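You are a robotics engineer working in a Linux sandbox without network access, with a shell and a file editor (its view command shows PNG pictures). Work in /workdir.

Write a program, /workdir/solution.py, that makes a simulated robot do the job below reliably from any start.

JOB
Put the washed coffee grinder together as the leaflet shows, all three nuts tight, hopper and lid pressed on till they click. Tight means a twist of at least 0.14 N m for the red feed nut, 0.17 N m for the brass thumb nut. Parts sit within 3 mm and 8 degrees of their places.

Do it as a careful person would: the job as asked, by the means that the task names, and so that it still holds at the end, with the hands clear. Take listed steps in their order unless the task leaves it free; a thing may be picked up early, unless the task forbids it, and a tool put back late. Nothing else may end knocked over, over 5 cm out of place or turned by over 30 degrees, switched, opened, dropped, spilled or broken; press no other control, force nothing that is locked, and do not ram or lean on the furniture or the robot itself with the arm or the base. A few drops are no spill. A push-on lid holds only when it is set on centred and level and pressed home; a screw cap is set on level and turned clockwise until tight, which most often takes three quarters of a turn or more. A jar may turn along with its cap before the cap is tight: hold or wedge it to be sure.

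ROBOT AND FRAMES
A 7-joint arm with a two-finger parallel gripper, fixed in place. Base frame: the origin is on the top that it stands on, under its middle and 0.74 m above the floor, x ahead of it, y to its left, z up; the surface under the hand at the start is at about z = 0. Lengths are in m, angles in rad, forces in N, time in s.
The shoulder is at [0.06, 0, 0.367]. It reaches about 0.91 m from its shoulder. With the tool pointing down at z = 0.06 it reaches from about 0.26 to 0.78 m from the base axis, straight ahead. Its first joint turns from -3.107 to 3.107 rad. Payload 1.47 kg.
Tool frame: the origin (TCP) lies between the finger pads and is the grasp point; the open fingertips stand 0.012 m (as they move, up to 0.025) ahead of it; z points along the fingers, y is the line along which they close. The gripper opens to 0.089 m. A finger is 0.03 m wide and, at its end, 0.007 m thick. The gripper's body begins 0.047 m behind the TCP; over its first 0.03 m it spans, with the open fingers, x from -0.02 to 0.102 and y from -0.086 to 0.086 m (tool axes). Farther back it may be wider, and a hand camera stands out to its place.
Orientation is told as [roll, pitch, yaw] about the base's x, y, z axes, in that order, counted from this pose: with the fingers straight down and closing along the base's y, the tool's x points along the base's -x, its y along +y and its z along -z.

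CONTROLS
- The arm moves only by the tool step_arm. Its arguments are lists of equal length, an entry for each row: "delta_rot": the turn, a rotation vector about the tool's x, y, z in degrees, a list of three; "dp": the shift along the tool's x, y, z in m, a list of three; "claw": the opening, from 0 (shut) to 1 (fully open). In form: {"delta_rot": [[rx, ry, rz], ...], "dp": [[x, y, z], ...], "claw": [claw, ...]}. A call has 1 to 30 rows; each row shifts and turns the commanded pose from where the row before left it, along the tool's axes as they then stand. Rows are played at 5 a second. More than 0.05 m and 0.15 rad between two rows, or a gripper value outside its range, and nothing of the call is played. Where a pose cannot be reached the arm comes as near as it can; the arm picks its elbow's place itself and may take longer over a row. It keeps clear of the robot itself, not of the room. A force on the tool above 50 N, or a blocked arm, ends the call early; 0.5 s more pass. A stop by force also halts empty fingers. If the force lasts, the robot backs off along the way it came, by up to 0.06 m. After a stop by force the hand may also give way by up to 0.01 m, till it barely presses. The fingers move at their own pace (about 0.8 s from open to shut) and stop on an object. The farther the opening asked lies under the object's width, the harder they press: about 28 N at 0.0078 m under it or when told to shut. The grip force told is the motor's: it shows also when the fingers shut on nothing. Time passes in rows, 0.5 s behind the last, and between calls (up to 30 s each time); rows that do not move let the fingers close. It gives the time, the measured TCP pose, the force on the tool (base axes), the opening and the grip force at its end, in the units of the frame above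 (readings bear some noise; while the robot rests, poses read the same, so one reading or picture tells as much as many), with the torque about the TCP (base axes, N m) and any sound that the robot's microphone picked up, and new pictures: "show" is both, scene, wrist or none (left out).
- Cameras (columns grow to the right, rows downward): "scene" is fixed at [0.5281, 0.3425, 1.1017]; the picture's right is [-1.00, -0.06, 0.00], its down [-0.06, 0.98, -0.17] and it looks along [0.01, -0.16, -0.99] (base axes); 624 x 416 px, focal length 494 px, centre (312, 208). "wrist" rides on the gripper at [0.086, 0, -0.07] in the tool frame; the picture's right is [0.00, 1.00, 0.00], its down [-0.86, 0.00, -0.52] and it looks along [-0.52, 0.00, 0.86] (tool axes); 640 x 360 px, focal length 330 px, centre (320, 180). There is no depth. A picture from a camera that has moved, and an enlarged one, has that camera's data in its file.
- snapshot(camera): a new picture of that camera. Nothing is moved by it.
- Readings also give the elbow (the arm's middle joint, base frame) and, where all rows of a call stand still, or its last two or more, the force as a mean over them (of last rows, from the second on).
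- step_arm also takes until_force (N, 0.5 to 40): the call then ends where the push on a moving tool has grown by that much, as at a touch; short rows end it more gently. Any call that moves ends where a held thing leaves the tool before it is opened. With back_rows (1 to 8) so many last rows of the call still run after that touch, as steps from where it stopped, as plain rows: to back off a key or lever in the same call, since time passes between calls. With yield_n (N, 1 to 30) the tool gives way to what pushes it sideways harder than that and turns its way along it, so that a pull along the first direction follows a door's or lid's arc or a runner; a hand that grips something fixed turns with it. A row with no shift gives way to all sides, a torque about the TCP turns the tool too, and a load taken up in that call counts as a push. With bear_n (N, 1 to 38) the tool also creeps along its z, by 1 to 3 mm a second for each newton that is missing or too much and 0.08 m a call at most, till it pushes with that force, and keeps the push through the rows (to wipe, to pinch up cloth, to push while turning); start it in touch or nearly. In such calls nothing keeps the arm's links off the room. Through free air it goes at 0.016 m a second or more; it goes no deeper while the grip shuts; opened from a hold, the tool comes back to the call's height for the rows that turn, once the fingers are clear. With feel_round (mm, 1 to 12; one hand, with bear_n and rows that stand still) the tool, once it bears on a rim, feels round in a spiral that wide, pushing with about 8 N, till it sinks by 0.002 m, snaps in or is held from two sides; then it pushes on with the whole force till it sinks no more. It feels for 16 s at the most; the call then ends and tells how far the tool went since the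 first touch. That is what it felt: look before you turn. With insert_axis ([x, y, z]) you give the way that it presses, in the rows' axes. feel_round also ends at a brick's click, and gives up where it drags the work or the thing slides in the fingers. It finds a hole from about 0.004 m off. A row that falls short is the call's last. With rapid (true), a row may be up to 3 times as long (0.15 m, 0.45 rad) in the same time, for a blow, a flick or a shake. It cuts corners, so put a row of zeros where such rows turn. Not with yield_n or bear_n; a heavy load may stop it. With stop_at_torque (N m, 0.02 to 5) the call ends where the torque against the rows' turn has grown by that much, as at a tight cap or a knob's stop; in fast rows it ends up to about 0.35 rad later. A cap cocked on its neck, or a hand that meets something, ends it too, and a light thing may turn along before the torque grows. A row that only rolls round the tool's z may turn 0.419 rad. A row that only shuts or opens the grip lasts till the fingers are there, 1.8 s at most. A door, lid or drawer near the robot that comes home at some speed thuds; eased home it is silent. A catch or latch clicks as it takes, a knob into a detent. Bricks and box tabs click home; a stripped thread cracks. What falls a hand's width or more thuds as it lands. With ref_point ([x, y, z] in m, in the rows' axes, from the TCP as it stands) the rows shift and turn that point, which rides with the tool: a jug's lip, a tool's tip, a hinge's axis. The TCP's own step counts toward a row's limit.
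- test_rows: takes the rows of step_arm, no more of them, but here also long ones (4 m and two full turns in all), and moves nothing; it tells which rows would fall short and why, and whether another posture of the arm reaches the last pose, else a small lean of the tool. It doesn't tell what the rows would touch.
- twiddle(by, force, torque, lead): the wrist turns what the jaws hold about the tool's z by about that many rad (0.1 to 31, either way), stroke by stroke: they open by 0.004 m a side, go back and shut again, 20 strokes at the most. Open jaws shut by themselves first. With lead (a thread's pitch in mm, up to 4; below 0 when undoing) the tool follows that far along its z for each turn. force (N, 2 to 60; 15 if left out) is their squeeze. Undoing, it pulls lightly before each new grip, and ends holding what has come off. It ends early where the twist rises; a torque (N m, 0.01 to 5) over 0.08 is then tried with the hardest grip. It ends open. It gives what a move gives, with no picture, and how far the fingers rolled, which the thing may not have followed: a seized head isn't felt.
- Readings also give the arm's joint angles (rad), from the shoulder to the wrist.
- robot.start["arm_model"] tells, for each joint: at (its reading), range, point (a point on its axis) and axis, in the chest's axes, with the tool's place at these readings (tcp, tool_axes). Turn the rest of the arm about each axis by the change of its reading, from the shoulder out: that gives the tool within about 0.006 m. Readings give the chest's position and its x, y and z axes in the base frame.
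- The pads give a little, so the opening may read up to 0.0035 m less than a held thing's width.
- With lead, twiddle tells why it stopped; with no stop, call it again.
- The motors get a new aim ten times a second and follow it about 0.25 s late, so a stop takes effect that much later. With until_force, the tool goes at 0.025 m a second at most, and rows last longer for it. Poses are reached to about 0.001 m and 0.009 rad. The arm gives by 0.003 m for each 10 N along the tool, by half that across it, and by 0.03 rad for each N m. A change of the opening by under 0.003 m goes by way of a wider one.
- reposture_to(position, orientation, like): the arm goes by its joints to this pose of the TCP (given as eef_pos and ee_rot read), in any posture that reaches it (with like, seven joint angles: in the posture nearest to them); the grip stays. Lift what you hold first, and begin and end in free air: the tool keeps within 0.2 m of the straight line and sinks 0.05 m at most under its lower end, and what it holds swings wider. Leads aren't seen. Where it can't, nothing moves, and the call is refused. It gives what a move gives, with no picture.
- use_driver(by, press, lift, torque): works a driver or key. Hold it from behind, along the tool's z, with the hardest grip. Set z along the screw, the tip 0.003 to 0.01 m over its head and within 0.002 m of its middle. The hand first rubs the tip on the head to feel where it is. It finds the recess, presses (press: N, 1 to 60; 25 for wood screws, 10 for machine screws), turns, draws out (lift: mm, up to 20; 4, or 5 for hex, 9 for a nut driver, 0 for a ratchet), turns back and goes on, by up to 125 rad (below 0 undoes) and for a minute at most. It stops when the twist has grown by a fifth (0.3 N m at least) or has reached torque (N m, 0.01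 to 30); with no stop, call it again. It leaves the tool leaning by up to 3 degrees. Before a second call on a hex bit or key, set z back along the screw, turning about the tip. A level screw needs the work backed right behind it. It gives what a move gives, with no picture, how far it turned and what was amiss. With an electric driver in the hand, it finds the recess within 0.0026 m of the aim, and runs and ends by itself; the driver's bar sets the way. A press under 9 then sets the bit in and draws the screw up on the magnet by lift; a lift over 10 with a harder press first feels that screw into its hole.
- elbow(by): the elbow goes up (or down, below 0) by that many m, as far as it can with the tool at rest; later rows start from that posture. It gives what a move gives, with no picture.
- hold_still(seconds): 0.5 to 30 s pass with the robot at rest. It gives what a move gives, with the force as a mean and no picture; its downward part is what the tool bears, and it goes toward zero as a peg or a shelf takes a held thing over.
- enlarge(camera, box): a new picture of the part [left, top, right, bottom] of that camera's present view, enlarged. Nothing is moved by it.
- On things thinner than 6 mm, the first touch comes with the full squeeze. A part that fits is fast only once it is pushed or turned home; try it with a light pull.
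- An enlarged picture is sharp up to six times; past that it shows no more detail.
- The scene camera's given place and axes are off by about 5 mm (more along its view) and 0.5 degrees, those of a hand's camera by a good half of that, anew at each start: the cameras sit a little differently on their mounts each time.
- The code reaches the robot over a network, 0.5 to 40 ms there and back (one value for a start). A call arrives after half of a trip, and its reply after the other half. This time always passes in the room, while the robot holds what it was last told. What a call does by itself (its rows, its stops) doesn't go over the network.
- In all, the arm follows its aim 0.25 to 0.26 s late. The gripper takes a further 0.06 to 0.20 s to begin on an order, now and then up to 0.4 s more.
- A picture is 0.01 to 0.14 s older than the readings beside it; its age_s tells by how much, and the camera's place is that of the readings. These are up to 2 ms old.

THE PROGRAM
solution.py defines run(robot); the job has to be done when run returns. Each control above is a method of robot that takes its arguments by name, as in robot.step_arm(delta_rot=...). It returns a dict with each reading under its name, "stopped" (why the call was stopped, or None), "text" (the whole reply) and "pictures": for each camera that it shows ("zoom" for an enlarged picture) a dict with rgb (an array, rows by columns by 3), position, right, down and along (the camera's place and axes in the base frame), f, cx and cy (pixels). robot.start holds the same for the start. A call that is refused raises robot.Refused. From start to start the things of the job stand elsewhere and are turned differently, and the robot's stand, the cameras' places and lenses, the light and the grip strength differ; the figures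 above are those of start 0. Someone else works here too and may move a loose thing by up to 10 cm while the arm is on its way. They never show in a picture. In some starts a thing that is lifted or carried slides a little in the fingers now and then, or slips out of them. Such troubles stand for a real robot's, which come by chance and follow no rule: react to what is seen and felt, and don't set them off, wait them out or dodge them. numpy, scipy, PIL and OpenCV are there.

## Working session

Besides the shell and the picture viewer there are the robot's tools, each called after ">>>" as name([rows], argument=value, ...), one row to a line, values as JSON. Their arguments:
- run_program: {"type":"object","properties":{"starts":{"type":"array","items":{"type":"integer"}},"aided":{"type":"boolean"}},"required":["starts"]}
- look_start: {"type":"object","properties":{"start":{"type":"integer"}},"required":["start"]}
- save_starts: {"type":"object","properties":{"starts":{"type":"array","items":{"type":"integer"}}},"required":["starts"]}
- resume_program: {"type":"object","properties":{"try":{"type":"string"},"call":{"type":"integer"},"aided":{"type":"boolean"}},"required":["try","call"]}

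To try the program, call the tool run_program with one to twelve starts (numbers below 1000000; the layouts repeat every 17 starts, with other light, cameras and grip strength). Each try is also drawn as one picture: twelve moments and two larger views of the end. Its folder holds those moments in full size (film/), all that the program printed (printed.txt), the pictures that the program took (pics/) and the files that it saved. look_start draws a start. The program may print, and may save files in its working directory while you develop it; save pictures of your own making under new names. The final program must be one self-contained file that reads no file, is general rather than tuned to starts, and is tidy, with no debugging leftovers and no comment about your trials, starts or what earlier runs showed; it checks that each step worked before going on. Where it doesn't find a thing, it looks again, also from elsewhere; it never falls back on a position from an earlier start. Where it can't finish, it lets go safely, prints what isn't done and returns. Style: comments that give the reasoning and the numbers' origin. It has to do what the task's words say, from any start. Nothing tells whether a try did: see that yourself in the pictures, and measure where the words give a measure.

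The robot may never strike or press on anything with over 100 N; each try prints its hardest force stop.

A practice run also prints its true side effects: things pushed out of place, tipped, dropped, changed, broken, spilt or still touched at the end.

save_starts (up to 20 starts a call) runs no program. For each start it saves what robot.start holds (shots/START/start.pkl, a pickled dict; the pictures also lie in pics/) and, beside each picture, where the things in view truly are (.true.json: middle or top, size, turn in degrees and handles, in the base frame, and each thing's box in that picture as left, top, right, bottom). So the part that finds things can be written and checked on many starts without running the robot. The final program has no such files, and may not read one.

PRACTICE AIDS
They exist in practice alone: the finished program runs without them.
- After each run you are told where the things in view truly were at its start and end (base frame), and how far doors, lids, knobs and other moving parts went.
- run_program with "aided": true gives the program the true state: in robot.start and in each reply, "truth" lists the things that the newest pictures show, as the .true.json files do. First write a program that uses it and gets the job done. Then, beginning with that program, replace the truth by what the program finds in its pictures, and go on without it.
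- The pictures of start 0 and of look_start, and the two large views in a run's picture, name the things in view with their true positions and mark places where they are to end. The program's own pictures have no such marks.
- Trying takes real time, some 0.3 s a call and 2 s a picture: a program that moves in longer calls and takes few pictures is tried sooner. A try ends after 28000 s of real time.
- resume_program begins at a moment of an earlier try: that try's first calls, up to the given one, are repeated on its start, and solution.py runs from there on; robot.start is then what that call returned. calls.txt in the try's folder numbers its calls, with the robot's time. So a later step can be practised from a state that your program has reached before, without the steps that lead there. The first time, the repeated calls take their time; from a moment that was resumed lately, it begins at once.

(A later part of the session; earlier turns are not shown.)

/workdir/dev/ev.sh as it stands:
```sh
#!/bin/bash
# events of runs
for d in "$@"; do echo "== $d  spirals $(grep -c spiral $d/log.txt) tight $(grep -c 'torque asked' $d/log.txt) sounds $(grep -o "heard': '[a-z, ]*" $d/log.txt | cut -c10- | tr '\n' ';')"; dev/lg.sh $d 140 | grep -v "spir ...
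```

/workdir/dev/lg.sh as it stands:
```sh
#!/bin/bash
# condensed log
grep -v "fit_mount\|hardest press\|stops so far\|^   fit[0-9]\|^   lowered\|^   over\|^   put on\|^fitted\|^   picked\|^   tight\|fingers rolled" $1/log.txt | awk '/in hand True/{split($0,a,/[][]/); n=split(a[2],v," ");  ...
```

>>> run_program(starts=[103,105,108,109,111,112,113,115,117,200,201,202])

```text
start 103: the program ran to its end; ended at 1275 s after 1163 calls; force stops 0; side effects: none; picture: runs/031_start103/film.png
truly, at the start (base frame, m): grinder base middle [0.408, -0.287, 0.068], turned -140.0 degrees; grounds sweeper middle [0.275, -0.402, 0.01], turned 87.0 degrees; cone burr middle [0.542, -0.234, 0.009], turned -140.0 degrees; spacer sleeve middle [0.498, -0.2, 0.01], turned -111.0 degrees; spacer sleeve middle [0.198, -0.226, 0.01], turned -80.0 degrees; burr carrier middle [0.568, -0.367, 0.017], turned -105.0 degrees; ring burr middle [0.683, -0.473, 0.011], turned 11.0 degrees; throat plate middle [0.524, -0.51, 0.011], turned 136.0 degrees; orange scale ring middle [0.271, -0.252, 0.007], turned 174.0 degrees; grounds chute middle [0.209, 0.013, 0.016], turned 16.0 degrees; red feed nut middle [0.613, -0.264, 0.01], turned -42.0 degrees; brass thumb nut middle [0.479, -0.084, 0.008], turned 79.0 degrees; brass thumb nut middle [0.3, 0.02, 0.008], turned 147.0 degrees; bean hopper middle [0.353, -0.182, 0.034], turned 48.0 degrees; grinder lid middle [0.394, -0.053, 0.013], turned -2.0 degrees; leaflet middle [0.392, -0.691, 0.133], turned 134.0 degrees
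truly, at the end (base frame, m): grinder base middle [0.408, -0.287, 0.068], turned -140.0 degrees; grounds sweeper middle [0.409, -0.288, 0.08], turned 130.0 degrees; cone burr middle [0.409, -0.287, 0.099], turned -140.0 degrees; burr carrier middle [0.408, -0.288, 0.099], turned 40.0 degrees; ring burr middle [0.683, -0.473, 0.011], turned 11.0 degrees; throat plate middle [0.524, -0.51, 0.011], turned 136.0 degrees; orange scale ring middle [0.271, -0.252, 0.007], turned 174.0 degrees; grounds chute middle [0.366, -0.236, 0.054], turned -140.0 degrees; red feed nut middle [0.409, -0.288, 0.117], turned -118.0 degrees; brass thumb nut middle [0.479, -0.084, 0.008], turned 79.0 degrees; brass thumb nut middle [0.3, 0.02, 0.008], turned 147.0 degrees; bean hopper middle [0.353, -0.182, 0.034], turned 48.0 degrees; grinder lid middle [0.394, -0.053, 0.013], turned -2.0 degrees

start 105: the program ran to its end; ended at 1217 s after 639 calls; force stops 0; side effects: none; picture: runs/031_start105/film.png
truly, at the start (base frame, m): grinder base middle [0.421, 0.311, 0.068], turned 60.0 degrees; grounds sweeper middle [0.642, 0.339, 0.01], turned -3.0 degrees; cone burr middle [0.522, 0.168, 0.009], turned -171.0 degrees; spacer sleeve middle [0.549, 0.275, 0.01], turned 117.0 degrees; spacer sleeve middle [0.136, 0.278, 0.01], turned -174.0 degrees; burr carrier middle [0.696, 0.173, 0.017], turned 122.0 degrees; ring burr middle [0.863, 0.14, 0.011], turned 169.0 degrees; throat plate middle [0.432, 0.121, 0.011], turned 65.0 degrees; orange scale ring middle [0.238, 0.26, 0.007], turned -3.0 degrees; grounds chute middle [0.279, 0.154, 0.016], turned 149.0 degrees; red feed nut middle [0.775, 0.334, 0.01], turned -50.0 degrees; brass thumb nut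 middle [0.207, 0.336, 0.008], turned -68.0 degrees; brass thumb nut middle [0.287, 0.07, 0.008], turned 159.0 degrees; bean hopper middle [-0.008, 0.329, 0.034], turned -165.0 degrees; grinder lid middle [0.096, 0.353, 0.013], turned -167.0 degrees; leaflet middle [0.671, -0.122, 0.133], turned 170.0 degrees
truly, at the end (base frame, m): grinder base middle [0.421, 0.311, 0.068], turned 60.0 degrees; spacer sleeve middle [0.45, 0.363, 0.08], turned -174.0 degrees; burr carrier middle [0.42, 0.312, 0.099], turned -120.0 degrees; ring burr middle [0.421, 0.311, 0.105], turned -120.0 degrees; throat plate middle [0.42, 0.312, 0.127], turned 60.0 degrees; orange scale ring middle [0.42, 0.311, 0.129], turned -17.0 degrees; grounds chute middle [0.478, 0.278, 0.054], turned 60.0 degrees; brass thumb nut middle [0.39, 0.26, 0.13], turned -87.0 degrees; brass thumb nut middle [0.45, 0.364, 0.13], turned -177.0 degrees; bean hopper middle [0.42, 0.312, 0.162], turned 135.0 degrees; grinder lid middle [0.42, 0.312, 0.202], turned 147.0 degrees

start 108: the program ran to its end; ended at 1522 s after 899 calls; force stops 0; side effects: none; picture: runs/031_start108/film.png
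truly, at the start (base frame, m): grinder base middle [0.147, -0.396, 0.068], turned 88.0 degrees; grounds sweeper middle [0.343, -0.48, 0.01], turned 78.0 degrees; cone burr middle [0.067, -0.519, 0.009], turned 143.0 degrees; spacer sleeve middle [0.107, -0.222, 0.01], turned 171.0 degrees; spacer sleeve middle [0.242, -0.487, 0.01], turned 36.0 degrees; burr carrier middle [0.243, -0.743, 0.017], turned 99.0 degrees; ring burr middle [0.284, -0.603, 0.011], turned 66.0 degrees; throat plate middle [0.142, -0.76, 0.011], turned -105.0 degrees; orange scale ring middle [0.025, -0.367, 0.007], turned -158.0 degrees; grounds chute middle [0.35, -0.357, 0.016], turned -107.0 degrees; red feed nut middle [0.343, -0.746, 0.01], turned 14.0 degrees; brass thumb nut middle [0.373, -0.248, 0.008], turned -124.0 degrees; brass thumb nut middle [0.258, 0.052, 0.008], turned 159.0 degrees; bean hopper middle [0.33, -0.031, 0.034], turned 42.0 degrees; grinder lid middle [0.18, -0.228, 0.013], turned -51.0 degrees
truly, at the end (base frame, m): grinder base middle [0.147, -0.396, 0.068], turned 88.0 degrees; burr carrier middle [0.145, -0.395, 0.099], turned 88.0 degrees; throat plate middle [0.145, -0.395, 0.127], turned -92.0 degrees; orange scale ring middle [0.145, -0.395, 0.129], turned -39.0 degrees; grounds chute middle [0.212, -0.398, 0.054], turned 88.0 degrees; brass thumb nut middle [0.143, -0.456, 0.13], turned -107.0 degrees; brass thumb nut middle [0.147, -0.336, 0.13], turned 30.0 degrees; bean hopper middle [0.145, -0.395, 0.162], turned -35.0 degrees; grinder lid middle [0.145, -0.395, 0.203], turned -68.0 degrees

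start 109: the program ran to its end; ended at 1147 s after 605 calls; force stops 0; side effects: none; picture: runs/031_start109/film.png
truly, at the start (base frame, m): grinder base middle [0.348, -0.339, 0.068], turned 134.0 degrees; grounds sweeper middle [0.387, -0.222, 0.01], turned -1.0 degrees; cone burr middle [0.601, -0.542, 0.009], turned -149.0 degrees; spacer sleeve middle [0.24, -0.151, 0.01], turned 112.0 degrees; spacer sleeve middle [0.235, 0.06, 0.01], turned 4.0 degrees; burr carrier middle [0.589, -0.376, 0.017], turned -59.0 degrees; ring burr middle [0.582, -0.626, 0.011], turned -24.0 degrees; throat plate middle [0.466, -0.511, 0.011], turned 130.0 degrees; orange scale ring middle [0.465, -0.171, 0.007], turned 14.0 degrees; grounds chute middle [0.084, -0.22, 0.016], turned 114.0 degrees; red feed nut middle [0.454, -0.262, 0.01], turned -89.0 degrees; brass thumb nut middle [0.394, -0.131, 0.008], turned 79.0 degrees; brass thumb nut middle [0.324, -0.102, 0.008], turned -142.0 degrees; bean hopper middle [0.258, -0.461, 0.034], turned -153.0 degrees; grinder lid middle [0.192, -0.277, 0.013], turned 157.0 degrees
truly, at the end (base frame, m): grinder base middle [0.348, -0.339, 0.068], turned 134.0 degrees; burr carrier middle [0.347, -0.34, 0.099], turned -46.0 degrees; throat plate middle [0.347, -0.34, 0.127], turned 134.0 degrees; orange scale ring middle [0.348, -0.34, 0.129], turned -2.0 degrees; grounds chute middle [0.395, -0.294, 0.054], turned 134.0 degrees; brass thumb nut middle [0.388, -0.383, 0.13], turned 30.0 degrees; brass thumb nut middle [0.305, -0.297, 0.13], turned 161.0 degrees; bean hopper middle [0.347, -0.34, 0.162], turned -139.0 degrees; grinder lid middle [0.347, -0.34, 0.203], turned 170.0 degrees

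start 111: the program ran to its end; ended at 1213 s after 635 calls; force stops 0; side effects: none; picture: runs/031_start111/film.png
truly, at the start (base frame, m): grinder base middle [0.361, -0.127, 0.068], turned -71.0 degrees; grounds sweeper middle [0.743, -0.179, 0.01], turned -76.0 degrees; cone burr middle [0.601, -0.38, 0.009], turned 44.0 degrees; spacer sleeve middle [0.574, -0.024, 0.01], turned 91.0 degrees; spacer sleeve middle [0.311, 0.237, 0.01], turned 179.0 degrees; burr carrier middle [0.56, -0.111, 0.017], turned -55.0 degrees; ring burr middle [0.76, -0.33, 0.011], turned -5.0 degrees; throat plate middle [0.491, -0.258, 0.011], turned -122.0 degrees; orange scale ring middle [0.233, 0.11, 0.007], turned 116.0 degrees; grounds chute middle [0.279, 0.197, 0.016], turned -133.0 degrees; red feed nut middle [0.711, -0.094, 0.01], turned 13.0 degrees; brass thumb nut middle [0.302, 0.31, 0.008], turned 63.0 degrees; brass thumb nut middle [0.408, 0.187, 0.008], turned -72.0 degrees; bean hopper middle [0.452, 0.003, 0.034], turned -127.0 degrees; grinder lid middle [0.372, 0.089, 0.013], turned 110.0 degrees
truly, at the end (base frame, m): grinder base middle [0.361, -0.127, 0.068], turned -71.0 degrees; spacer sleeve middle [0.343, -0.07, 0.08], turned 79.0 degrees; burr carrier middle [0.362, -0.126, 0.099], turned -71.0 degrees; throat plate middle [0.362, -0.126, 0.127], turned -71.0 degrees; orange scale ring middle [0.363, -0.126, 0.129], turned 60.0 degrees; grounds chute middle [0.299, -0.148, 0.054], turned -71.0 degrees; brass thumb nut middle [0.382, -0.183, 0.13], turned -74.0 degrees; brass thumb nut middle [0.343, -0.07, 0.13], turned 165.0 degrees; bean hopper middle [0.362, -0.126, 0.162], turned -154.0 degrees; grinder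 lid middle [0.362, -0.126, 0.202], turned 70.0 degrees

start 112: the program ran to its end; ended at 1374 s after 758 calls; force stops 0; side effects: none; picture: runs/031_start112/film.png
truly, at the start (base frame, m): grinder base middle [0.333, -0.26, 0.068], turned -115.0 degrees; grounds sweeper middle [0.677, -0.317, 0.01], turned -155.0 degrees; cone burr middle [0.641, -0.238, 0.009], turned -10.0 degrees; spacer sleeve middle [0.207, -0.202, 0.01], turned -14.0 degrees; spacer sleeve middle [0.57, -0.164, 0.01], turned 137.0 degrees; burr carrier middle [0.552, -0.333, 0.017], turned 126.0 degrees; ring burr middle [0.723, -0.504, 0.011], turned -65.0 degrees; throat plate middle [0.475, -0.399, 0.011], turned 123.0 degrees; orange scale ring middle [0.439, -0.101, 0.007], turned -154.0 degrees; grounds chute middle [0.264, 0.052, 0.016], turned 49.0 degrees; red feed nut middle [0.563, -0.567, 0.01], turned -93.0 degrees; brass thumb nut middle [0.206, -0.127, 0.008], turned -104.0 degrees; brass thumb nut middle [0.272, -0.121, 0.008], turned 131.0 degrees; bean hopper middle [0.306, -0.009, 0.034], turned 28.0 degrees; grinder lid middle [0.231, 0.13, 0.013], turned -59.0 degrees; leaflet middle [0.352, -0.614, 0.133], turned 138.0 degrees
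truly, at the end (base frame, m): grinder base middle [0.333, -0.26, 0.068], turned -115.0 degrees; burr carrier middle [0.335, -0.261, 0.099], turned 65.0 degrees; throat plate middle [0.334, -0.261, 0.127], turned 65.0 degrees; orange scale ring middle [0.335, -0.261, 0.129], turned -179.0 degrees; grounds chute middle [0.274, -0.233, 0.054], turned -115.0 degrees; brass thumb nut middle [0.309, -0.315, 0.13], turned 120.0 degrees; brass thumb nut middle [0.36, -0.206, 0.13], turned 11.0 degrees; bean hopper middle [0.334, -0.261, 0.162], turned -12.0 degrees; grinder lid middle [0.334, -0.26, 0.203], turned -130.0 degrees

start 113: the program ran to its end; ended at 1288 s after 704 calls; force stops 0; side effects: none; picture: runs/031_start113/film.png
truly, at the start (base frame, m): grinder base middle [0.431, -0.307, 0.068], turned 151.0 degrees; grounds sweeper middle [0.813, -0.355, 0.01], turned 101.0 degrees; cone burr middle [0.487, -0.178, 0.009], turned -141.0 degrees; spacer sleeve middle [0.431, 0.035, 0.01], turned 21.0 degrees; spacer sleeve middle [0.36, -0.165, 0.01], turned -71.0 degrees; burr carrier middle [0.697, -0.463, 0.017], turned 102.0 degrees; ring burr middle [0.725, -0.271, 0.011], turned -67.0 degrees; throat plate middle [0.597, -0.209, 0.011], turned 56.0 degrees; grounds chute middle [0.182, -0.084, 0.016], turned 84.0 degrees; red feed nut middle [0.524, -0.437, 0.01], turned -160.0 degrees; brass thumb nut middle [0.439, -0.053, 0.008], turned 111.0 degrees; brass thumb nut middle [0.311, 0.15, 0.008], turned -24.0 degrees; bean hopper middle [0.363, -0.029, 0.034], turned 29.0 degrees; grinder lid middle [0.326, 0.056, 0.013], turned 28.0 degrees
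truly, at the end (base frame, m): grinder base middle [0.431, -0.307, 0.068], turned 151.0 degrees; burr carrier middle [0.43, -0.309, 0.099], turned 151.0 degrees; throat plate middle [0.43, -0.309, 0.127], turned -29.0 degrees; orange scale ring middle [0.43, -0.309, 0.129], turned 6.0 degrees; grounds chute middle [0.462, -0.25, 0.054], turned 151.0 degrees; brass thumb nut middle [0.483, -0.338, 0.13], turned 77.0 degrees; brass thumb nut middle [0.378, -0.28, 0.13], turned -105.0 degrees; bean hopper middle [0.43, -0.309, 0.162], turned -15.0 degrees; grinder lid middle [0.43, -0.309, 0.202], turned -31.0 degrees

start 115: the program ran to its end; ended at 1853 s after 1008 calls; force stops 0; side effects: none; picture: runs/031_start115/film.png
truly, at the start (base frame, m): grinder base middle [0.45, -0.169, 0.068], turned -28.0 degrees; grounds sweeper middle [0.443, -0.34, 0.01], turned 26.0 degrees; cone burr middle [0.592, -0.102, 0.009], turned 132.0 degrees; spacer sleeve middle [0.338, -0.081, 0.01], turned 13.0 degrees; spacer sleeve middle [0.317, 0.126, 0.01], turned -177.0 degrees; burr carrier middle [0.682, -0.325, 0.017], turned -18.0 degrees; ring burr middle [0.734, -0.482, 0.011], turned 140.0 degrees; throat plate middle [0.568, -0.452, 0.011], turned -23.0 degrees; orange scale ring middle [0.328, 0.02, 0.007], turned 144.0 degrees; grounds chute middle [0.328, -0.343, 0.016], turned -163.0 degrees; red feed nut middle [0.834, -0.297, 0.01], turned -96.0 degrees; brass thumb nut middle [0.209, -0.271, 0.008], turned -69.0 degrees; brass thumb nut middle [0.546, -0.078, 0.008], turned -177.0 degrees; bean hopper middle [0.208, 0.123, 0.034], turned -148.0 degrees; grinder lid middle [0.45, 0.028, 0.013], turned -40.0 degrees
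truly, at the end (base frame, m): grinder base middle [0.45, -0.169, 0.068], turned -28.0 degrees; burr carrier middle [0.451, -0.168, 0.099], turned -28.0 degrees; ring burr middle [0.451, -0.168, 0.105], turned 151.0 degrees; throat plate middle [0.449, -0.168, 0.128], turned -28.0 degrees; orange scale ring middle [0.328, 0.02, 0.007], turned 144.0 degrees; grounds chute middle [0.419, -0.227, 0.054], turned -28.0 degrees; red feed nut middle [0.45, -0.168, 0.117], turned -124.0 degrees; brass thumb nut middle [0.503, -0.196, 0.132], turned -116.0 degrees; brass thumb nut middle [0.398, -0.139, 0.13], turned 176.0 degrees; bean hopper middle [0.208, 0.123, 0.034], turned -148.0 degrees; grinder lid middle [0.45, 0.028, 0.013], turned -40.0 degrees

start 117: the program ran to its end; ended at 1132 s after 585 calls; force stops 0; side effects: none; picture: runs/031_start117/film.png
truly, at the start (base frame, m): grinder base middle [0.452, -0.236, 0.068], turned 33.0 degrees; grounds sweeper middle [0.361, -0.036, 0.01], turned -34.0 degrees; cone burr middle [0.663, -0.444, 0.009], turned 66.0 degrees; spacer sleeve middle [0.26, -0.292, 0.01], turned -167.0 degrees; spacer sleeve middle [0.471, -0.089, 0.01], turned 166.0 degrees; burr carrier middle [0.644, -0.265, 0.017], turned 23.0 degrees; ring burr middle [0.629, -0.521, 0.011], turned 164.0 degrees; throat plate middle [0.55, -0.43, 0.011], turned 54.0 degrees; orange scale ring middle [0.32, -0.141, 0.007], turned 7.0 degrees; grounds chute middle [0.429, 0.014, 0.016], turned -49.0 degrees; red feed nut middle [0.556, -0.15, 0.01], turned 158.0 degrees; brass thumb nut middle [0.334, 0.111, 0.008], turned -8.0 degrees; bean hopper middle [0.5, -0.009, 0.034], turned -39.0 degrees
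truly, at the end (base frame, m): grinder base middle [0.452, -0.236, 0.068], turned 33.0 degrees; burr carrier middle [0.451, -0.235, 0.099], turned 33.0 degrees; throat plate middle [0.451, -0.235, 0.127], turned 33.0 degrees; orange scale ring middle [0.451, -0.234, 0.129], turned 10.0 degrees; grounds chute middle [0.487, -0.291, 0.054], turned 33.0 degrees; brass thumb nut middle [0.4, -0.267, 0.13], turned 0.0 degrees; brass thumb nut middle [0.501, -0.202, 0.13], turned -11.0 degrees; bean hopper middle [0.451, -0.235, 0.162], turned -67.0 degrees; grinder lid middle [0.451, -0.235, 0.202], turned 162.0 degrees

start 200: the program ran to its end; ended at 1317 s after 701 calls; force stops 0; side effects: none; picture: runs/031_start200/film.png
truly, at the start (base frame, m): grinder base middle [0.45, -0.169, 0.068], turned -28.0 degrees; grounds sweeper middle [0.443, -0.34, 0.01], turned 26.0 degrees; cone burr middle [0.592, -0.102, 0.009], turned 132.0 degrees; spacer sleeve middle [0.338, -0.081, 0.01], turned 13.0 degrees; spacer sleeve middle [0.317, 0.126, 0.01], turned -177.0 degrees; burr carrier middle [0.682, -0.325, 0.017], turned -18.0 degrees; ring burr middle [0.734, -0.482, 0.011], turned 140.0 degrees; throat plate middle [0.568, -0.452, 0.011], turned -23.0 degrees; orange scale ring middle [0.328, 0.02, 0.007], turned 144.0 degrees; grounds chute middle [0.328, -0.343, 0.016], turned -163.0 degrees; red feed nut middle [0.834, -0.297, 0.01], turned -96.0 degrees; brass thumb nut middle [0.209, -0.271, 0.008], turned -69.0 degrees; brass thumb nut middle [0.546, -0.078, 0.008], turned -177.0 degrees; bean hopper middle [0.208, 0.123, 0.034], turned -148.0 degrees; grinder lid middle [0.45, 0.028, 0.013], turned -40.0 degrees; leaflet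 middle [0.469, -0.637, 0.133], turned 141.0 degrees
truly, at the end (base frame, m): grinder base middle [0.45, -0.169, 0.068], turned -28.0 degrees; burr carrier middle [0.451, -0.167, 0.099], turned -28.0 degrees; throat plate middle [0.45, -0.168, 0.127], turned -28.0 degrees; orange scale ring middle [0.451, -0.167, 0.129], turned 112.0 degrees; grounds chute middle [0.419, -0.226, 0.054], turned -28.0 degrees; brass thumb nut middle [0.503, -0.196, 0.13], turned -58.0 degrees; brass thumb nut middle [0.398, -0.139, 0.13], turned 102.0 degrees; bean hopper middle [0.45, -0.168, 0.162], turned 154.0 degrees; grinder lid middle [0.45, -0.168, 0.202], turned -64.0 degrees

start 201: the program ran to its end; ended at 1273 s after 696 calls; force stops 0; side effects: none; picture: runs/031_start201/film.png
truly, at the start (base frame, m): grinder base middle [0.396, -0.308, 0.068], turned 33.0 degrees; grounds sweeper middle [0.602, -0.5, 0.01], turned 14.0 degrees; cone burr middle [0.532, -0.128, 0.009], turned -39.0 degrees; spacer sleeve middle [0.577, -0.115, 0.01], turned -137.0 degrees; spacer sleeve middle [0.469, 0.002, 0.01], turned 174.0 degrees; burr carrier middle [0.657, -0.34, 0.017], turned -175.0 degrees; ring burr middle [0.451, -0.445, 0.011], turned -52.0 degrees; throat plate middle [0.566, -0.203, 0.011], turned 44.0 degrees; grounds chute middle [0.258, -0.231, 0.016], turned 30.0 degrees; red feed nut middle [0.754, -0.4, 0.01], turned 78.0 degrees; brass thumb nut middle [0.337, -0.022, 0.008], turned 77.0 degrees; brass thumb nut middle [0.418, -0.071, 0.008], turned 50.0 degrees; bean hopper middle [0.19, 0.127, 0.034], turned -7.0 degrees; grinder lid middle [0.264, 0.075, 0.013], turned -130.0 degrees
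truly, at the end (base frame, m): grinder base middle [0.395, -0.308, 0.068], turned 33.0 degrees; burr carrier middle [0.395, -0.307, 0.099], turned -147.0 degrees; throat plate middle [0.394, -0.306, 0.127], turned 33.0 degrees; orange scale ring middle [0.395, -0.306, 0.129], turned 121.0 degrees; grounds chute middle [0.431, -0.362, 0.054], turned 33.0 degrees; brass thumb nut middle [0.445, -0.274, 0.13], turned 87.0 degrees; brass thumb nut middle [0.344, -0.339, 0.13], turned 60.0 degrees; bean hopper middle [0.394, -0.306, 0.162], turned -79.0 degrees; grinder lid middle [0.394, -0.306, 0.202], turned 172.0 degrees

start 202: the program ran to its end; ended at 1300 s after 706 calls; force stops 0; side effects: none; picture: runs/031_start202/film.png
truly, at the start (base frame, m): grinder base middle [0.452, -0.236, 0.068], turned 33.0 degrees; grounds sweeper middle [0.361, -0.036, 0.01], turned -34.0 degrees; cone burr middle [0.663, -0.444, 0.009], turned 66.0 degrees; spacer sleeve middle [0.26, -0.292, 0.01], turned -167.0 degrees; spacer sleeve middle [0.471, -0.089, 0.01], turned 166.0 degrees; burr carrier middle [0.644, -0.265, 0.017], turned 23.0 degrees; ring burr middle [0.629, -0.521, 0.011], turned 164.0 degrees; throat plate middle [0.55, -0.43, 0.011], turned 54.0 degrees; orange scale ring middle [0.32, -0.141, 0.007], turned 7.0 degrees; grounds chute middle [0.429, 0.014, 0.016], turned -49.0 degrees; red feed nut middle [0.556, -0.15, 0.01], turned 158.0 degrees; brass thumb nut middle [0.263, -0.051, 0.008], turned -32.0 degrees; brass thumb nut middle [0.334, 0.111, 0.008], turned -8.0 degrees; bean hopper middle [0.5, -0.009, 0.034], turned -39.0 degrees; grinder lid middle [0.212, 0.004, 0.013], turned -173.0 degrees
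truly, at the end (base frame, m): grinder base middle [0.452, -0.236, 0.068], turned 33.0 degrees; burr carrier middle [0.45, -0.235, 0.099], turned 33.0 degrees; throat plate middle [0.45, -0.235, 0.127], turned 33.0 degrees; orange scale ring middle [0.45, -0.234, 0.129], turned 10.0 degrees; grounds chute middle [0.487, -0.291, 0.054], turned 33.0 degrees; brass thumb nut middle [0.4, -0.267, 0.13], turned 11.0 degrees; brass thumb nut middle [0.501, -0.202, 0.13], turned -11.0 degrees; bean hopper middle [0.45, -0.235, 0.162], turned -69.0 degrees; grinder lid middle [0.45, -0.235, 0.202], turned 161.0 degrees
```

```bash
cd /workdir; dev/ev.sh runs/031_* 2>&1 | cut -c1-170 | head -220
```

```text
== runs/031_start103  spirals 4 tight 1 sounds 
   in hand True moved [-0.15  0.44  6.91] r[-0.67 -0.02 -0.13]
     > t231.4 z 122.5 w 10.1 stopped in row 5: the held thing left the tool; the commanded pose is now the measured one 
red feed nut: it has slipped out of the fingers
burr carrier: it is not to be seen on its seat
burr carrier: the hand did not get there: it fell short
burr carrier: the burr carrier is nowhere to be seen
burr carrier: the hand did not get there: it fell short
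burr carrier: the hand did not get there: it fell short
burr carrier: the burr carrier is nowhere to be seen
burr carrier: the burr carrier is nowhere to be seen
burr carrier: the burr carrier is nowhere to be seen
burr carrier: the burr carrier is nowhere to be seen
burr carrier: the burr carrier is nowhere to be seen
stopped: the burr carrier would not go on
while leaving: there is no clear way for the hand
not done: burr carrier, ring burr, throat plate, brass thumb nut, brass thumb nut, orange scale ring, bean hopper, grinder lid
== runs/031_start105  spirals 4 tight 3 sounds snap;snap;
   width 15.2 for 27.6
   width 15.2 for 27.6
grounds chute: the fingers did not close on it
== runs/031_start108  spirals 9 tight 3 sounds snap;snap;
   spiral False 61 (-0.0,6.8,117.2|-1,0,4|-0.01) (0.0,6.7,117.2|-1,0,4|-0.02) (-0.1,6.4,117.2|0,1,4|0.02) (-0.1,6.2,117.2|0,1,4|0.02) (-0.1,
red feed nut: it is not to be seen on its seat
   set down tilt 158 t499 wall 555 #391 p [ 181.  -571.   116.5] err [ 0.   0.2 -2.3] w 33.7 F [ 0.9  0.5 -0.6] tw 0.0 lean -0.1 q7 0.2
== runs/031_start109  spirals 4 tight 3 sounds snap;snap;
   in hand True moved [-0.81 -0.05  0.8 ] r[ 0.08 -0.54 -0.  ]
== runs/031_start111  spirals 3 tight 3 sounds snap;snap;
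== runs/031_start112  spirals 8 tight 3 sounds thud;snap;snap;
   in hand True moved [-0.61 -0.1   2.5 ] r[ 0.2  -0.63 -0.16]
spacer sleeve: it has slipped out of the fingers
   in hand True moved [-0.92 -0.02 -1.04] r[ 0.16 -0.46  0.01]
== runs/031_start113  spirals 5 tight 3 sounds snap;snap;
   in hand True moved [-1.89  0.17  2.19] r[-0.05 -0.49  0.45]
   in hand True moved [-4.07 -0.11  4.86] r[ 0.05 -0.31  0.08]
   in hand True moved [-0.69  0.24  0.85] r[-0.01 -0.42 -0.  ]
== runs/031_start115  spirals 3 tight 42 sounds 
brass thumb nut: it does not get tight on its seat
brass thumb nut: it does not get tight on its seat
brass thumb nut: it does not get tight on its seat
brass thumb nut: it does not get tight on its seat
brass thumb nut: it does not get tight on its seat
brass thumb nut: it does not get tight on its seat
brass thumb nut: it does not get tight on its seat
brass thumb nut: it does not get tight on its seat
brass thumb nut: it does not get tight on its seat
brass thumb nut: it does not get tight on its seat
stopped: the brass thumb nut would not go on
not done: brass thumb nut, orange scale ring, bean hopper, grinder lid
== runs/031_start117  spirals 0 tight 3 sounds snap;snap;
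   MOVED spacer sleeve [ 476.12 -103.54] -> [468.99 -89.43] #16
   MOVED bean hopper [506.17 -22.69] -> [498.26  -8.88] #16
   MOVED grounds sweeper [366.6  -49.45] -> [358.96 -35.6 ] #16
   MOVED brass thumb nut [267.53 -64.04] -> [259.83 -50.53] #16
   MOVED spacer sleeve [ 262.39 -306.12] -> [ 257.89 -290.51] #16
   MOVED brass thumb nut [341.25  98.02] -> [332.17 112.07] #16
   MOVED grounds chute [436.23   0.63] -> [428.12  14.75] #16
   MOVED orange scale ring [ 324.39 -154.34] -> [ 317.51 -140.58] #16
   MOVED grounds sweeper [355.18 -21.63] -> [360.91 -36.44] #57
   MOVED brass thumb nut [328.39 126.04] -> [334.27 110.37] #57
   MOVED bean hopper [494.48   5.09] -> [499.25  -9.24] #61
   in hand True moved [-1.16 -0.05  4.76] r[ 0.18 -2.54  0.21]
   MOVED brass thumb nut [256.05 -36.57] -> [262.97 -51.46] #116
   MOVED orange scale ring [ 313.74 -126.61] -> [ 319.99 -140.45] #116
   in hand True moved [-0.59 -0.07  0.84] r[-0.    1.27  0.46]
   MOVED spacer sleeve [ 254.11 -276.54] -> [ 259.46 -291.9 ] #256
   MOVED grinder lid [206.56  18.88] -> [212.03   3.94] #389
== runs/031_start200  spirals 5 tight 3 sounds snap;snap;pop;snap;pop;snap;
== runs/031_start201  spirals 5 tight 3 sounds thud;snap;snap;
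   MOVED spacer sleeve [472.91 -13.24] -> [471.58   3.35] #13
   MOVED grinder lid [269.57  59.87] -> [265.36  76.37] #13
   MOVED brass thumb nut [341.15 -36.6 ] -> [338.38 -21.21] #13
   MOVED brass thumb nut [422.36 -85.52] -> [419.97 -69.85] #13
   MOVED grounds chute [ 256.93 -215.73] -> [ 253.45 -232.07] #52
grounds chute: it has slipped out of the fingers
   MOVED brass thumb nut [336.03  -6.51] -> [338.48 -21.63] #75
   MOVED spacer sleeve [469.22  18.05] -> [469.85   1.81] #157
   MOVED grinder lid [263.01  91.07] -> [264.24  74.55] #517
== runs/031_start202  spirals 4 tight 3 sounds snap;snap;
   in hand True moved [-0.05  0.09  2.04] r[-0.04  0.76  0.31]
   width 4.9 for 17.9
   width 4.9 for 17.9
spacer sleeve: the fingers did not close on it
   width 33.3 for 45.0
ring burr: the fingers no longer hold it
     > t624.9 z 130.5 w 33.3 stopped in row 1: the held thing left the tool; the commanded pose is now the measured one 
```

```bash
cd /workdir; n=$(grep -n "not to be seen on its seat" runs/031_start103/log.txt | head -1 | cut -d: -f1); sed -n "$((n-32)),$((n+25))p" runs/031_start103/log.txt | cut -c1-330; tail -12 runs/031_start103/log.txt | cut -c1-200
```

```text
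   fit54 fit_in_hand share 0.79 delta [-0.09  0.    0.09] r[ 0.04  0.05 -0.  ] 
   in hand True moved [-0.17 -0.04  0.23] r[0.1  0.11 0.  ]
   over t525 [ 60.63   0.02 138.52] r[ -0.14   0.26 119.99] F [0.4 0.1 0.4]
   lowered t527 [ 59.22  -0.83 133.81] r[  0.14   0.12 120.11] F [-0.2  1.2  0.7]
   spiral True 3 (59.3,-0.9,133.6|-0,-5,7|-0.01) (59.7,-1.5,130.0|-1,-2,2|0.01) (59.7,-1.5,130.0|-2,-2,-1|0.01)
   lowered t532 [ 59.46  -1.16 116.61] r[  0.14   0.12 120.11] F [0.1 0.3 0.8]
   spiral True 3 (59.5,-1.2,116.5|0,-1,2|0.01) (59.5,-1.3,114.0|-2,-1,2|0.01) (59.6,-1.4,114.8|-1,-0,-1|-0.01)
   lowered t540 [59.47 -1.3  68.71] r[  0.14   0.12 120.11] F [0.5 2.  2.8]
   fit55 see_on_seat share 0.72 delta [-0.36 -0.35  0.26] r[ 0.18  0.32 -0.  ] 
   fit56 fit_base share 0.79 delta [-0.12 -0.04 -0.  ] r[-0.   -0.   -0.11] 
   fit57 fit_base share 0.69 delta [-0.01  0.01 -0.  ] r[ 0.   -0.   -0.01] 
   base now [ 408.7  -288.14   -0.  ] r[   0.     -0.   -140.02]
   put on t560 wall 591 #351 p [ 389.4 -315.3  273.9] err [ 1.07 -0.21 -0.1 ] w 24.1 F [-0.3  1.  -0.2] tw -1.4 lean -0.0 q7 1.4
fitted: spacer sleeve
   fit58 measure share 0.73 delta [-0.02 -0.13  0.  ] r[ 0.    0.   -0.02] 
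   fit59 measure share 0.73 delta [8.98 8.87 0.  ] r[ 0.    0.   -0.02] 
   fit60 measure share 0.68 delta [-0.01 -0.01  0.  ] r[0.   0.   0.02] 
   fit61 fit_in_hand share 0.61 delta [-0.03  0.    0.05] r[-0.1   0.03  0.02] 
   picked burr carrier t581 wall 610 #368 p [ 568.8 -365.9  119.2] err [ 0.94  0.75 -0.13] w 56.9 F [-0.3 -0.4 -1.7] tw -1.2 lean 0.0 q7 1.2
   fit62 fit_base share 0.70 delta [ 0.14  0.81 -0.  ] r[0.   0.   0.02] 
   fit63 fit_in_hand share 0.67 delta [-0.02 -0.01 -0.03] r[-0.04 -0.06  0.  ] 
   in hand True moved [-0.18 -0.04 -0.03] r[-0.12 -0.11  0.09]
   over t593 [ -0.29   0.12 130.3 ] r[ 0.02 -0.05  0.18] F [-0.6 -1.  -1.1]
   lowered t596 [  0.26  -0.26 110.7 ] r[0.02 0.07 0.18] F [-0.2 -0.1  0.7]
   spiral True 6 (0.2,-0.1,110.7|0,-2,5|0.01) (0.2,-0.1,110.7|-1,-2,5|-0.06) (0.2,-0.1,110.7|-2,-1,3|-0.02) (0.1,0.2,110.7|-0,-2,5|0.04) (-0.2,-0.3,108.5|-0,2,-1|0.10) (-0.2,-0.3,108.5|0,1,-1|0.13)
   lowered t606 [-0.33  0.04 82.4 ] r[ 0.13  0.07 -0.33] F [0.1 0.9 0.3]
   fit64 see_on_seat share 0.63 delta [0.08 0.34 0.74] r[-0.26 -0.09 -0.09] 
   swung to 0.00: 0.00 room 184 err [-0.2  -0.12  0.1 ]
   fit65 fit_base share 0.64 delta [ 0.33 -0.15 -0.  ] r[-0.   -0.    0.16] 
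   fit66 fit_base share 0.55 delta [ 0.13 -0.06 -0.  ] r[-0.  -0.  -0.1] 
   base now [ 409.17 -288.35   -0.  ] r[   0.     -0.   -139.96]
   fit67 see_on_seat share 0.63 delta [-1.15  0.32 -0.51] r[ 0.26 -0.05 -0.35] 
burr carrier: it is not to be seen on its seat
   recover t631 wall 685 #407 p [ 389.2 -315.9  273.6] err [ 1.   -0.79 -0.4 ] w 63.8 F [ 0.3  0.  -0.6] tw -1.4 lean 0.0 q7 1.4
burr carrier: the hand did not get there: it fell short
   recover t658 wall 723 #435 p [ 235.2 -341.5  365.9] err [0. 0. 0.] w 63.8 F [-0.4 -0.4 -0.4] tw -0.0 lean 0.3 q7 0.2
   swung to 0.25: 0.24 room 292 err [0.3 0.3 0.1]
burr carrier: the burr carrier is nowhere to be seen
   recover t734 wall 850 #539 p [-122.9 -238.   365.1] err [ 0.  -0.1  0.1] w 63.8 F [0.4 0.6 0.7] tw 0.0 lean 0.3 q7 -0.1
burr carrier: the hand did not get there: it fell short
   recover t787 wall 915 #593 p [ 239.1 -531.   361.4] err [0. 0. 0.] w 63.8 F [ 0.  -1.5  0.9] tw 0.0 lean 0.3 q7 -0.0
burr carrier: the hand did not get there: it fell short
   recover t828 wall 976 #647 p [ 233.  -526.8  369.6] err [0. 0. 0.] w 63.8 F [ 0.7  0.  -0.2] tw 0.0 lean 0.3 q7 -0.0
burr carrier: the burr carrier is nowhere to be seen
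   recover t908 wall 1097 #750 p [-124.5 -236.8  364.8] err [ 0.  -0.1  0. ] w 63.8 F [ 0.3  0.7 -0.5] tw 0.0 lean 0.3 q7 0.0
burr carrier: the burr carrier is nowhere to be seen
   recover t1000 wall 1221 #853 p [-125.6 -235.7  366.3] err [ 0.  -0.2  0. ] w 63.8 F [ 0.3 -0.6  0.5] tw 0.0 lean 0.3 q7 0.0
   swung to 0.25: 0.25 room 292 err [0.  0.  0.3]
burr carrier: the burr carrier is nowhere to be seen
   recover t1092 wall 1354 #957 p [-124.3 -241.4  369.7] err [ 0.  -0.1  0. ] w 63.8 F [ 0.7  0.4 -0.6] tw 0.0 lean 0.3 q7 -0.1
burr carrier: the burr carrier is nowhere to be seen
   recover t1181 wall 1479 #1060 p [-124.5 -237.9  366.9] err [0.34 1.09 0.5 ] w 63.8 F [ 0.3 -0.3  1. ] tw 0.0 lean 0.3 q7 -0.0
burr carrier: the burr carrier is nowhere to be seen
stopped: the burr carrier would not go on
while leaving: there is no clear way for the hand
not done: burr carrier, ring burr, throat plate, brass thumb nut, brass thumb nut, orange scale ring, bean hopper, grinder lid
   recover t908 wall 1097 #750 p [-124.5 -236.8  364.8] err [ 0.  -0.1  0. ] w 63.8 F [ 0.3  0.7 -0.5] tw 0.0 lean 0.3 q7 0.0
burr carrier: the burr carrier is nowhere to be seen
   recover t1000 wall 1221 #853 p [-125.6 -235.7  366.3] err [ 0.  -0.2  0. ] w 63.8 F [ 0.3 -0.6  0.5] tw 0.0 lean 0.3 q7 0.0
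   swung to 0.25: 0.25 room 292 err [0.  0.  0.3]
burr carrier: the burr carrier is nowhere to be seen
   recover t1092 wall 1354 #957 p [-124.3 -241.4  369.7] err [ 0.  -0.1  0. ] w 63.8 F [ 0.7  0.4 -0.6] tw 0.0 lean 0.3 q7 -0.1
burr carrier: the burr carrier is nowhere to be seen
   recover t1181 wall 1479 #1060 p [-124.5 -237.9  366.9] err [0.34 1.09 0.5 ] w 63.8 F [ 0.3 -0.3  1. ] tw 0.0 lean 0.3 q7 -0.0
burr carrier: the burr carrier is nowhere to be seen
stopped: the burr carrier would not go on
while leaving: there is no clear way for the hand
not done: burr carrier, ring burr, throat plate, brass thumb nut, brass thumb nut, orange scale ring, bean hopper, grinder lid
```

```bash
cd /workdir; n=$(grep -n "does not get tight" runs/031_start115/log.txt | head -1 | cut -d: -f1); sed -n "$((n-75)),$((n+3))p" runs/031_start115/log.txt | cut -c1-300
```

```text
   spiral True 5 (0.7,0.2,107.3|2,-0,3|-0.04) (0.7,0.3,107.3|2,-0,4|-0.03) (0.7,0.4,107.3|-0,-1,4|-0.25) (-0.0,-0.2,104.6|2,-2,-1|0.11) (-0.0,-0.2,104.6|3,-1,-1|0.09)
   lowered t540 [ 0.25  0.21 81.95] r[ -0.     0.07 179.72] F [-0.3  0.4  1.8]
   fit56 see_on_seat share 0.75 delta [ 0.03  0.29 -0.05] r[ 0.3   0.39 -0.2 ] 
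   fit57 fit_base share 0.63 delta [-0.02 -0.19 -0.  ] r[-0.    0.   -0.03] 
   fit58 fit_base share 0.60 delta [-0.01 -0.   -0.  ] r[-0.    0.    0.01] 
   base now [ 450.36 -167.7    -0.  ] r[  0.     0.   -27.72]
   put on t558 wall 610 #338 p [ 438.3 -203.2  275.8] err [-0.11 -0.13  0.58] w 63.6 F [-0.2  0.   0.3] tw -1.4 lean -0.0 q7 1.4
fitted: burr carrier
   fit59 measure share 0.89 delta [ 0.13 -0.06 -0.  ] r[-0.   -0.    0.08] 
   fit60 measure share 0.88 delta [-0.01  0.   -0.  ] r[-0. -0. -0.] 
   fit61 fit_in_hand share 0.84 delta [ 0.03 -0.   -0.1 ] r[ 0.   -0.16  0.03] 
   picked ring burr t581 wall 630 #352 p [ 693.4 -449.   130.3] err [-0.46 -0.49 -1.41] w 45.3 F [-0.2 -0.9 -0.4] tw -0.1 lean 0.6 q7 0.3
   swung to 0.25: 0.22 room 160 err [ 0.34 -0.39 -0.11]
   fit62 fit_base share 0.83 delta [ 0.15 -0.02 -0.  ] r[ 0.    0.   -0.13] 
   fit63 fit_in_hand share 0.80 delta [ 0.01  0.   -0.04] r[ 0.04 -0.02 -0.02] 
   in hand True moved [ 0.11 -0.03 -0.14] r[ 0.07 -0.12  0.04]
   over t593 [  0.37  -0.95 129.72] r[   0.29   -0.28 -179.72] F [-0.6  0.7 -0.6]
   lowered t598 [ 1.29 -0.39 93.52] r[   0.47   -0.28 -179.72] F [-1.1 -0.9 -0.2]
   fit64 see_on_seat share 0.89 delta [ 0.63 -0.29  0.37] r[0.68 0.4  0.23] 
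   put on t602 wall 658 #369 p [ 449.3 -165.9  164.6] err [ 1.08  1.45 -0.7 ] w 50.8 F [ 0.2 -0.8  0.2] tw -0.1 lean 0.6 q7 2.6
fitted: ring burr
   fit65 measure share 0.85 delta [-0.   -0.03  0.  ] r[0. 0. 0.] 
   fit66 measure share 0.84 delta [ 0. -0.  0.] r[ 0.    0.   -0.01] 
   fit67 fit_in_hand share 0.74 delta [-0.02  0.    0.02] r[ 0.   -0.02 -0.01] 
   picked throat plate t620 wall 674 #384 p [ 567.3 -451.   123.3] err [-0.34  0.53  0.72] w 44.0 F [-0.6  1.   0.7] tw 0.0 lean 0.0 q7 0.1
   swung to 0.00: 0.00 room 181 err [-0.14 -0.07 -0.48]
   fit68 fit_base share 0.82 delta [ 0.26  0.22 -0.  ] r[ 0.    0.   -0.17] 
   fit69 fit_in_hand share 0.72 delta [-0.03 -0.    0.05] r[-0.01 -0.01 -0.  ] 
   in hand True moved [-0.08  0.07  0.14] r[-0.03  0.04  0.02]
   over t632 [  0.23   0.47 137.81] r[  0.37  -0.24 179.96] F [-0.1 -0.1 -0.7]
   lowered t635 [  0.14  -0.51 117.21] r[  0.17  -0.28 179.96] F [-0.5 -1.5  1.4]
   fit70 see_on_seat share 0.66 delta [ 0.03 -0.33  1.24] r[-0.24 -0.97 -0.18] 
   put on t639 wall 698 #401 p [ 449.1 -167.6  186.6] err [ 1.26 -0.92 -0.7 ] w 48.9 F [-0.5 -0.3  1.3] tw -0.4 lean -0.0 q7 0.4
fitted: throat plate
   fit71 measure share 0.95 delta [ 0.12  0.09 -0.  ] r[ 0. -0.  0.] 
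   fit72 measure share 0.91 delta [ 0.04  0.02 -0.  ] r[ 0. -0.  0.] 
   fit73 fit_in_hand share 0.96 delta [-0.03 -0.01  0.05] r[ 0.05  0.2  -0.  ] 
   picked brass thumb nut t658 wall 717 #417 p [547.5 -78.8 120.1] err [ 1.1  -0.95 -0.79] w 24.5 F [-0.1 -0.2 -1.2] tw 0.7 lean -0.0 q7 -0.6
   fit74 fit_base share 0.82 delta [ 0.83  0.35 -0.  ] r[-0.   -0.   -0.04] 
   fit75 fit_in_hand share 0.95 delta [-0.11 -0.01  0.11] r[0.06 0.   0.  ] 
   in hand True moved [-0.24 -0.07  0.26] r[ 0.11  0.06 -0.  ]
   over t669 [-59.34  -0.67 138.33] r[  0.05   0.14 -29.87] F [ 0.   0.9 -0.4]
   lowered t670 [-60.07   0.07 129.23] r[  0.05   0.14 -29.87] F [0.1 0.7 0.3]
   fit76 see_on_seat share 0.95 delta [-0.33  0.61  6.75] r[-0.31 -0.32 -0.  ] 
   put on t674 wall 739 #433 p [ 396.9 -139.8  187. ] err [-0.79 -1.08 -0.  ] w 30.3 F [0.3 0.9 0.2] tw -0.1 lean -0.0 q7 0.1
     > t744.5 z 153.3 w 37.0  {'fingers rolled': 18.326, 'strokes': 7}
     > t804.1 z 148.8 w 37.0  {'fingers rolled': 15.708, 'strokes': 6}
     > t827.8 z 148.2 w 37.0 the twist at the wrist rose to the torque asked for {'fingers rolled': 2.356, 'strokes': 3}
   fit77 see_on_seat share 0.93 delta [-0.36  0.41 -0.54] r[-0.39 -0.39  0.  ] 
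   tight t831 wall 987 #450 p [ 397.6 -139.9  193.4] err [-0.2  -0.7  -0.35] w 37.0 F [-0.6  0.1 -0.5] tw 0.0 lean -0.0 q7 0.0
fitted: brass thumb nut
   swung to 0.25: 0.23 room 204 err [ 0.   -0.3   0.05]
   fit78 measure share 0.94 delta [ 0.08 -0.23 -0.  ] r[-0.  0.  0.] 
   fit79 measure share 0.88 delta [ 0.01 -0.03 -0.  ] r[-0.  0. -0.] 
   fit80 fit_in_hand share 0.96 delta [-0.03  0.    0.03] r[-0.1   0.01  0.  ] 
   picked brass thumb nut t852 wall 1004 #469 p [ 209.9 -271.1  123.2] err [ 1.39 -0.29  2.31] w 24.9 F [ 0.2  0.1 -0.8] tw 0.0 lean 0.0 q7 -0.0
   fit81 fit_base share 0.56 delta [-2.1   0.43 -0.  ] r[0.   0.   0.08] 
   fit82 fit_base share 0.60 delta [ 0.28 -0.04 -0.  ] r[-0.    0.    0.01] 
   fit83 fit_base share 0.57 delta [ 0.02 -0.02 -0.  ] r[-0.    0.   -0.01] 
   base now [ 450.67 -167.76   -0.  ] r[  0.     0.   -27.71]
   fit84 fit_in_hand share 0.98 delta [-0.01  0.01  0.01] r[-0.05  0.02 -0.  ] 
   in hand True moved [-0.06  0.02  0.  ] r[-0.08  0.07  0.  ]
   over t882 [ 60.57   0.17 138.55] r[ 0.11  0.   60.18] F [-0.4 -0.2 -1. ]
   lowered t884 [ 59.55  -0.44 129.15] r[ 0.16 -0.03 60.12] F [-0.1  0.8  1. ]
   fit85 see_on_seat share 0.96 delta [-0.46 -0.23  7.62] r[-0.13 -0.51  0.  ] 
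   put on t887 wall 1036 #498 p [ 504.9 -196.6  186.7] err [-0.06 -0.76 -0.3 ] w 30.8 F [ 0.6 -0.1  0.5] tw -0.1 lean -0.0 q7 0.1
     > t956.4 z 154.0 w 37.9  {'fingers rolled': 19.199, 'strokes': 7}
     > t1000.2 z 153.9 w 37.5 the twist at the wrist rose to the torque asked for {'fingers rolled': 6.597, 'strokes': 5}
   fit86 see_on_seat share 0.94 delta [-0.6  -0.07  2.39] r[-0.11 -0.52  0.  ] 
     > t1022.9 z 152.5 w 37.5 the twist at the wrist rose to the torque asked for {'fingers rolled': 0.035, 'strokes': 2}
   fit87 see_on_seat share 0.95 delta [-0.46 -0.2   2.28] r[-0.15 -0.45  0.  ] 
     > t1045.8 z 152.2 w 37.5 the twist at the wrist rose to the torque asked for {'fingers rolled': 0.035, 'strokes': 2}
   fit88 see_on_seat share 0.96 delta [-0.53 -0.22  2.22] r[-0.23 -0.46  0.  ] 
     > t1066.2 z 152.8 w 37.5 the twist at the wrist rose to the torque asked for {'fingers rolled': 0.192, 'strokes': 2}
   fit89 see_on_seat share 0.94 delta [-0.33 -0.18  2.71] r[-0.15 -0.42  0.  ] 
brass thumb nut: it does not get tight on its seat
   recover t1069 wall 1232 #550 p [ 505.1 -196.3  190. ] err [0.9  0.3  0.78] w 37.5 F [0.2 0.  1.2] tw 0.0 lean -0.0 q7 -0.1
     > t1089.4 z 153.3 w 37.5 the twist at the wrist rose to the torque asked for {'fingers rolled': 0.035, 'strokes': 2}
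   fit90 see_on_seat share 0.95 delta [-0.42 -0.45  2.43] r[-0.15 -0.44  0.  ] 
```

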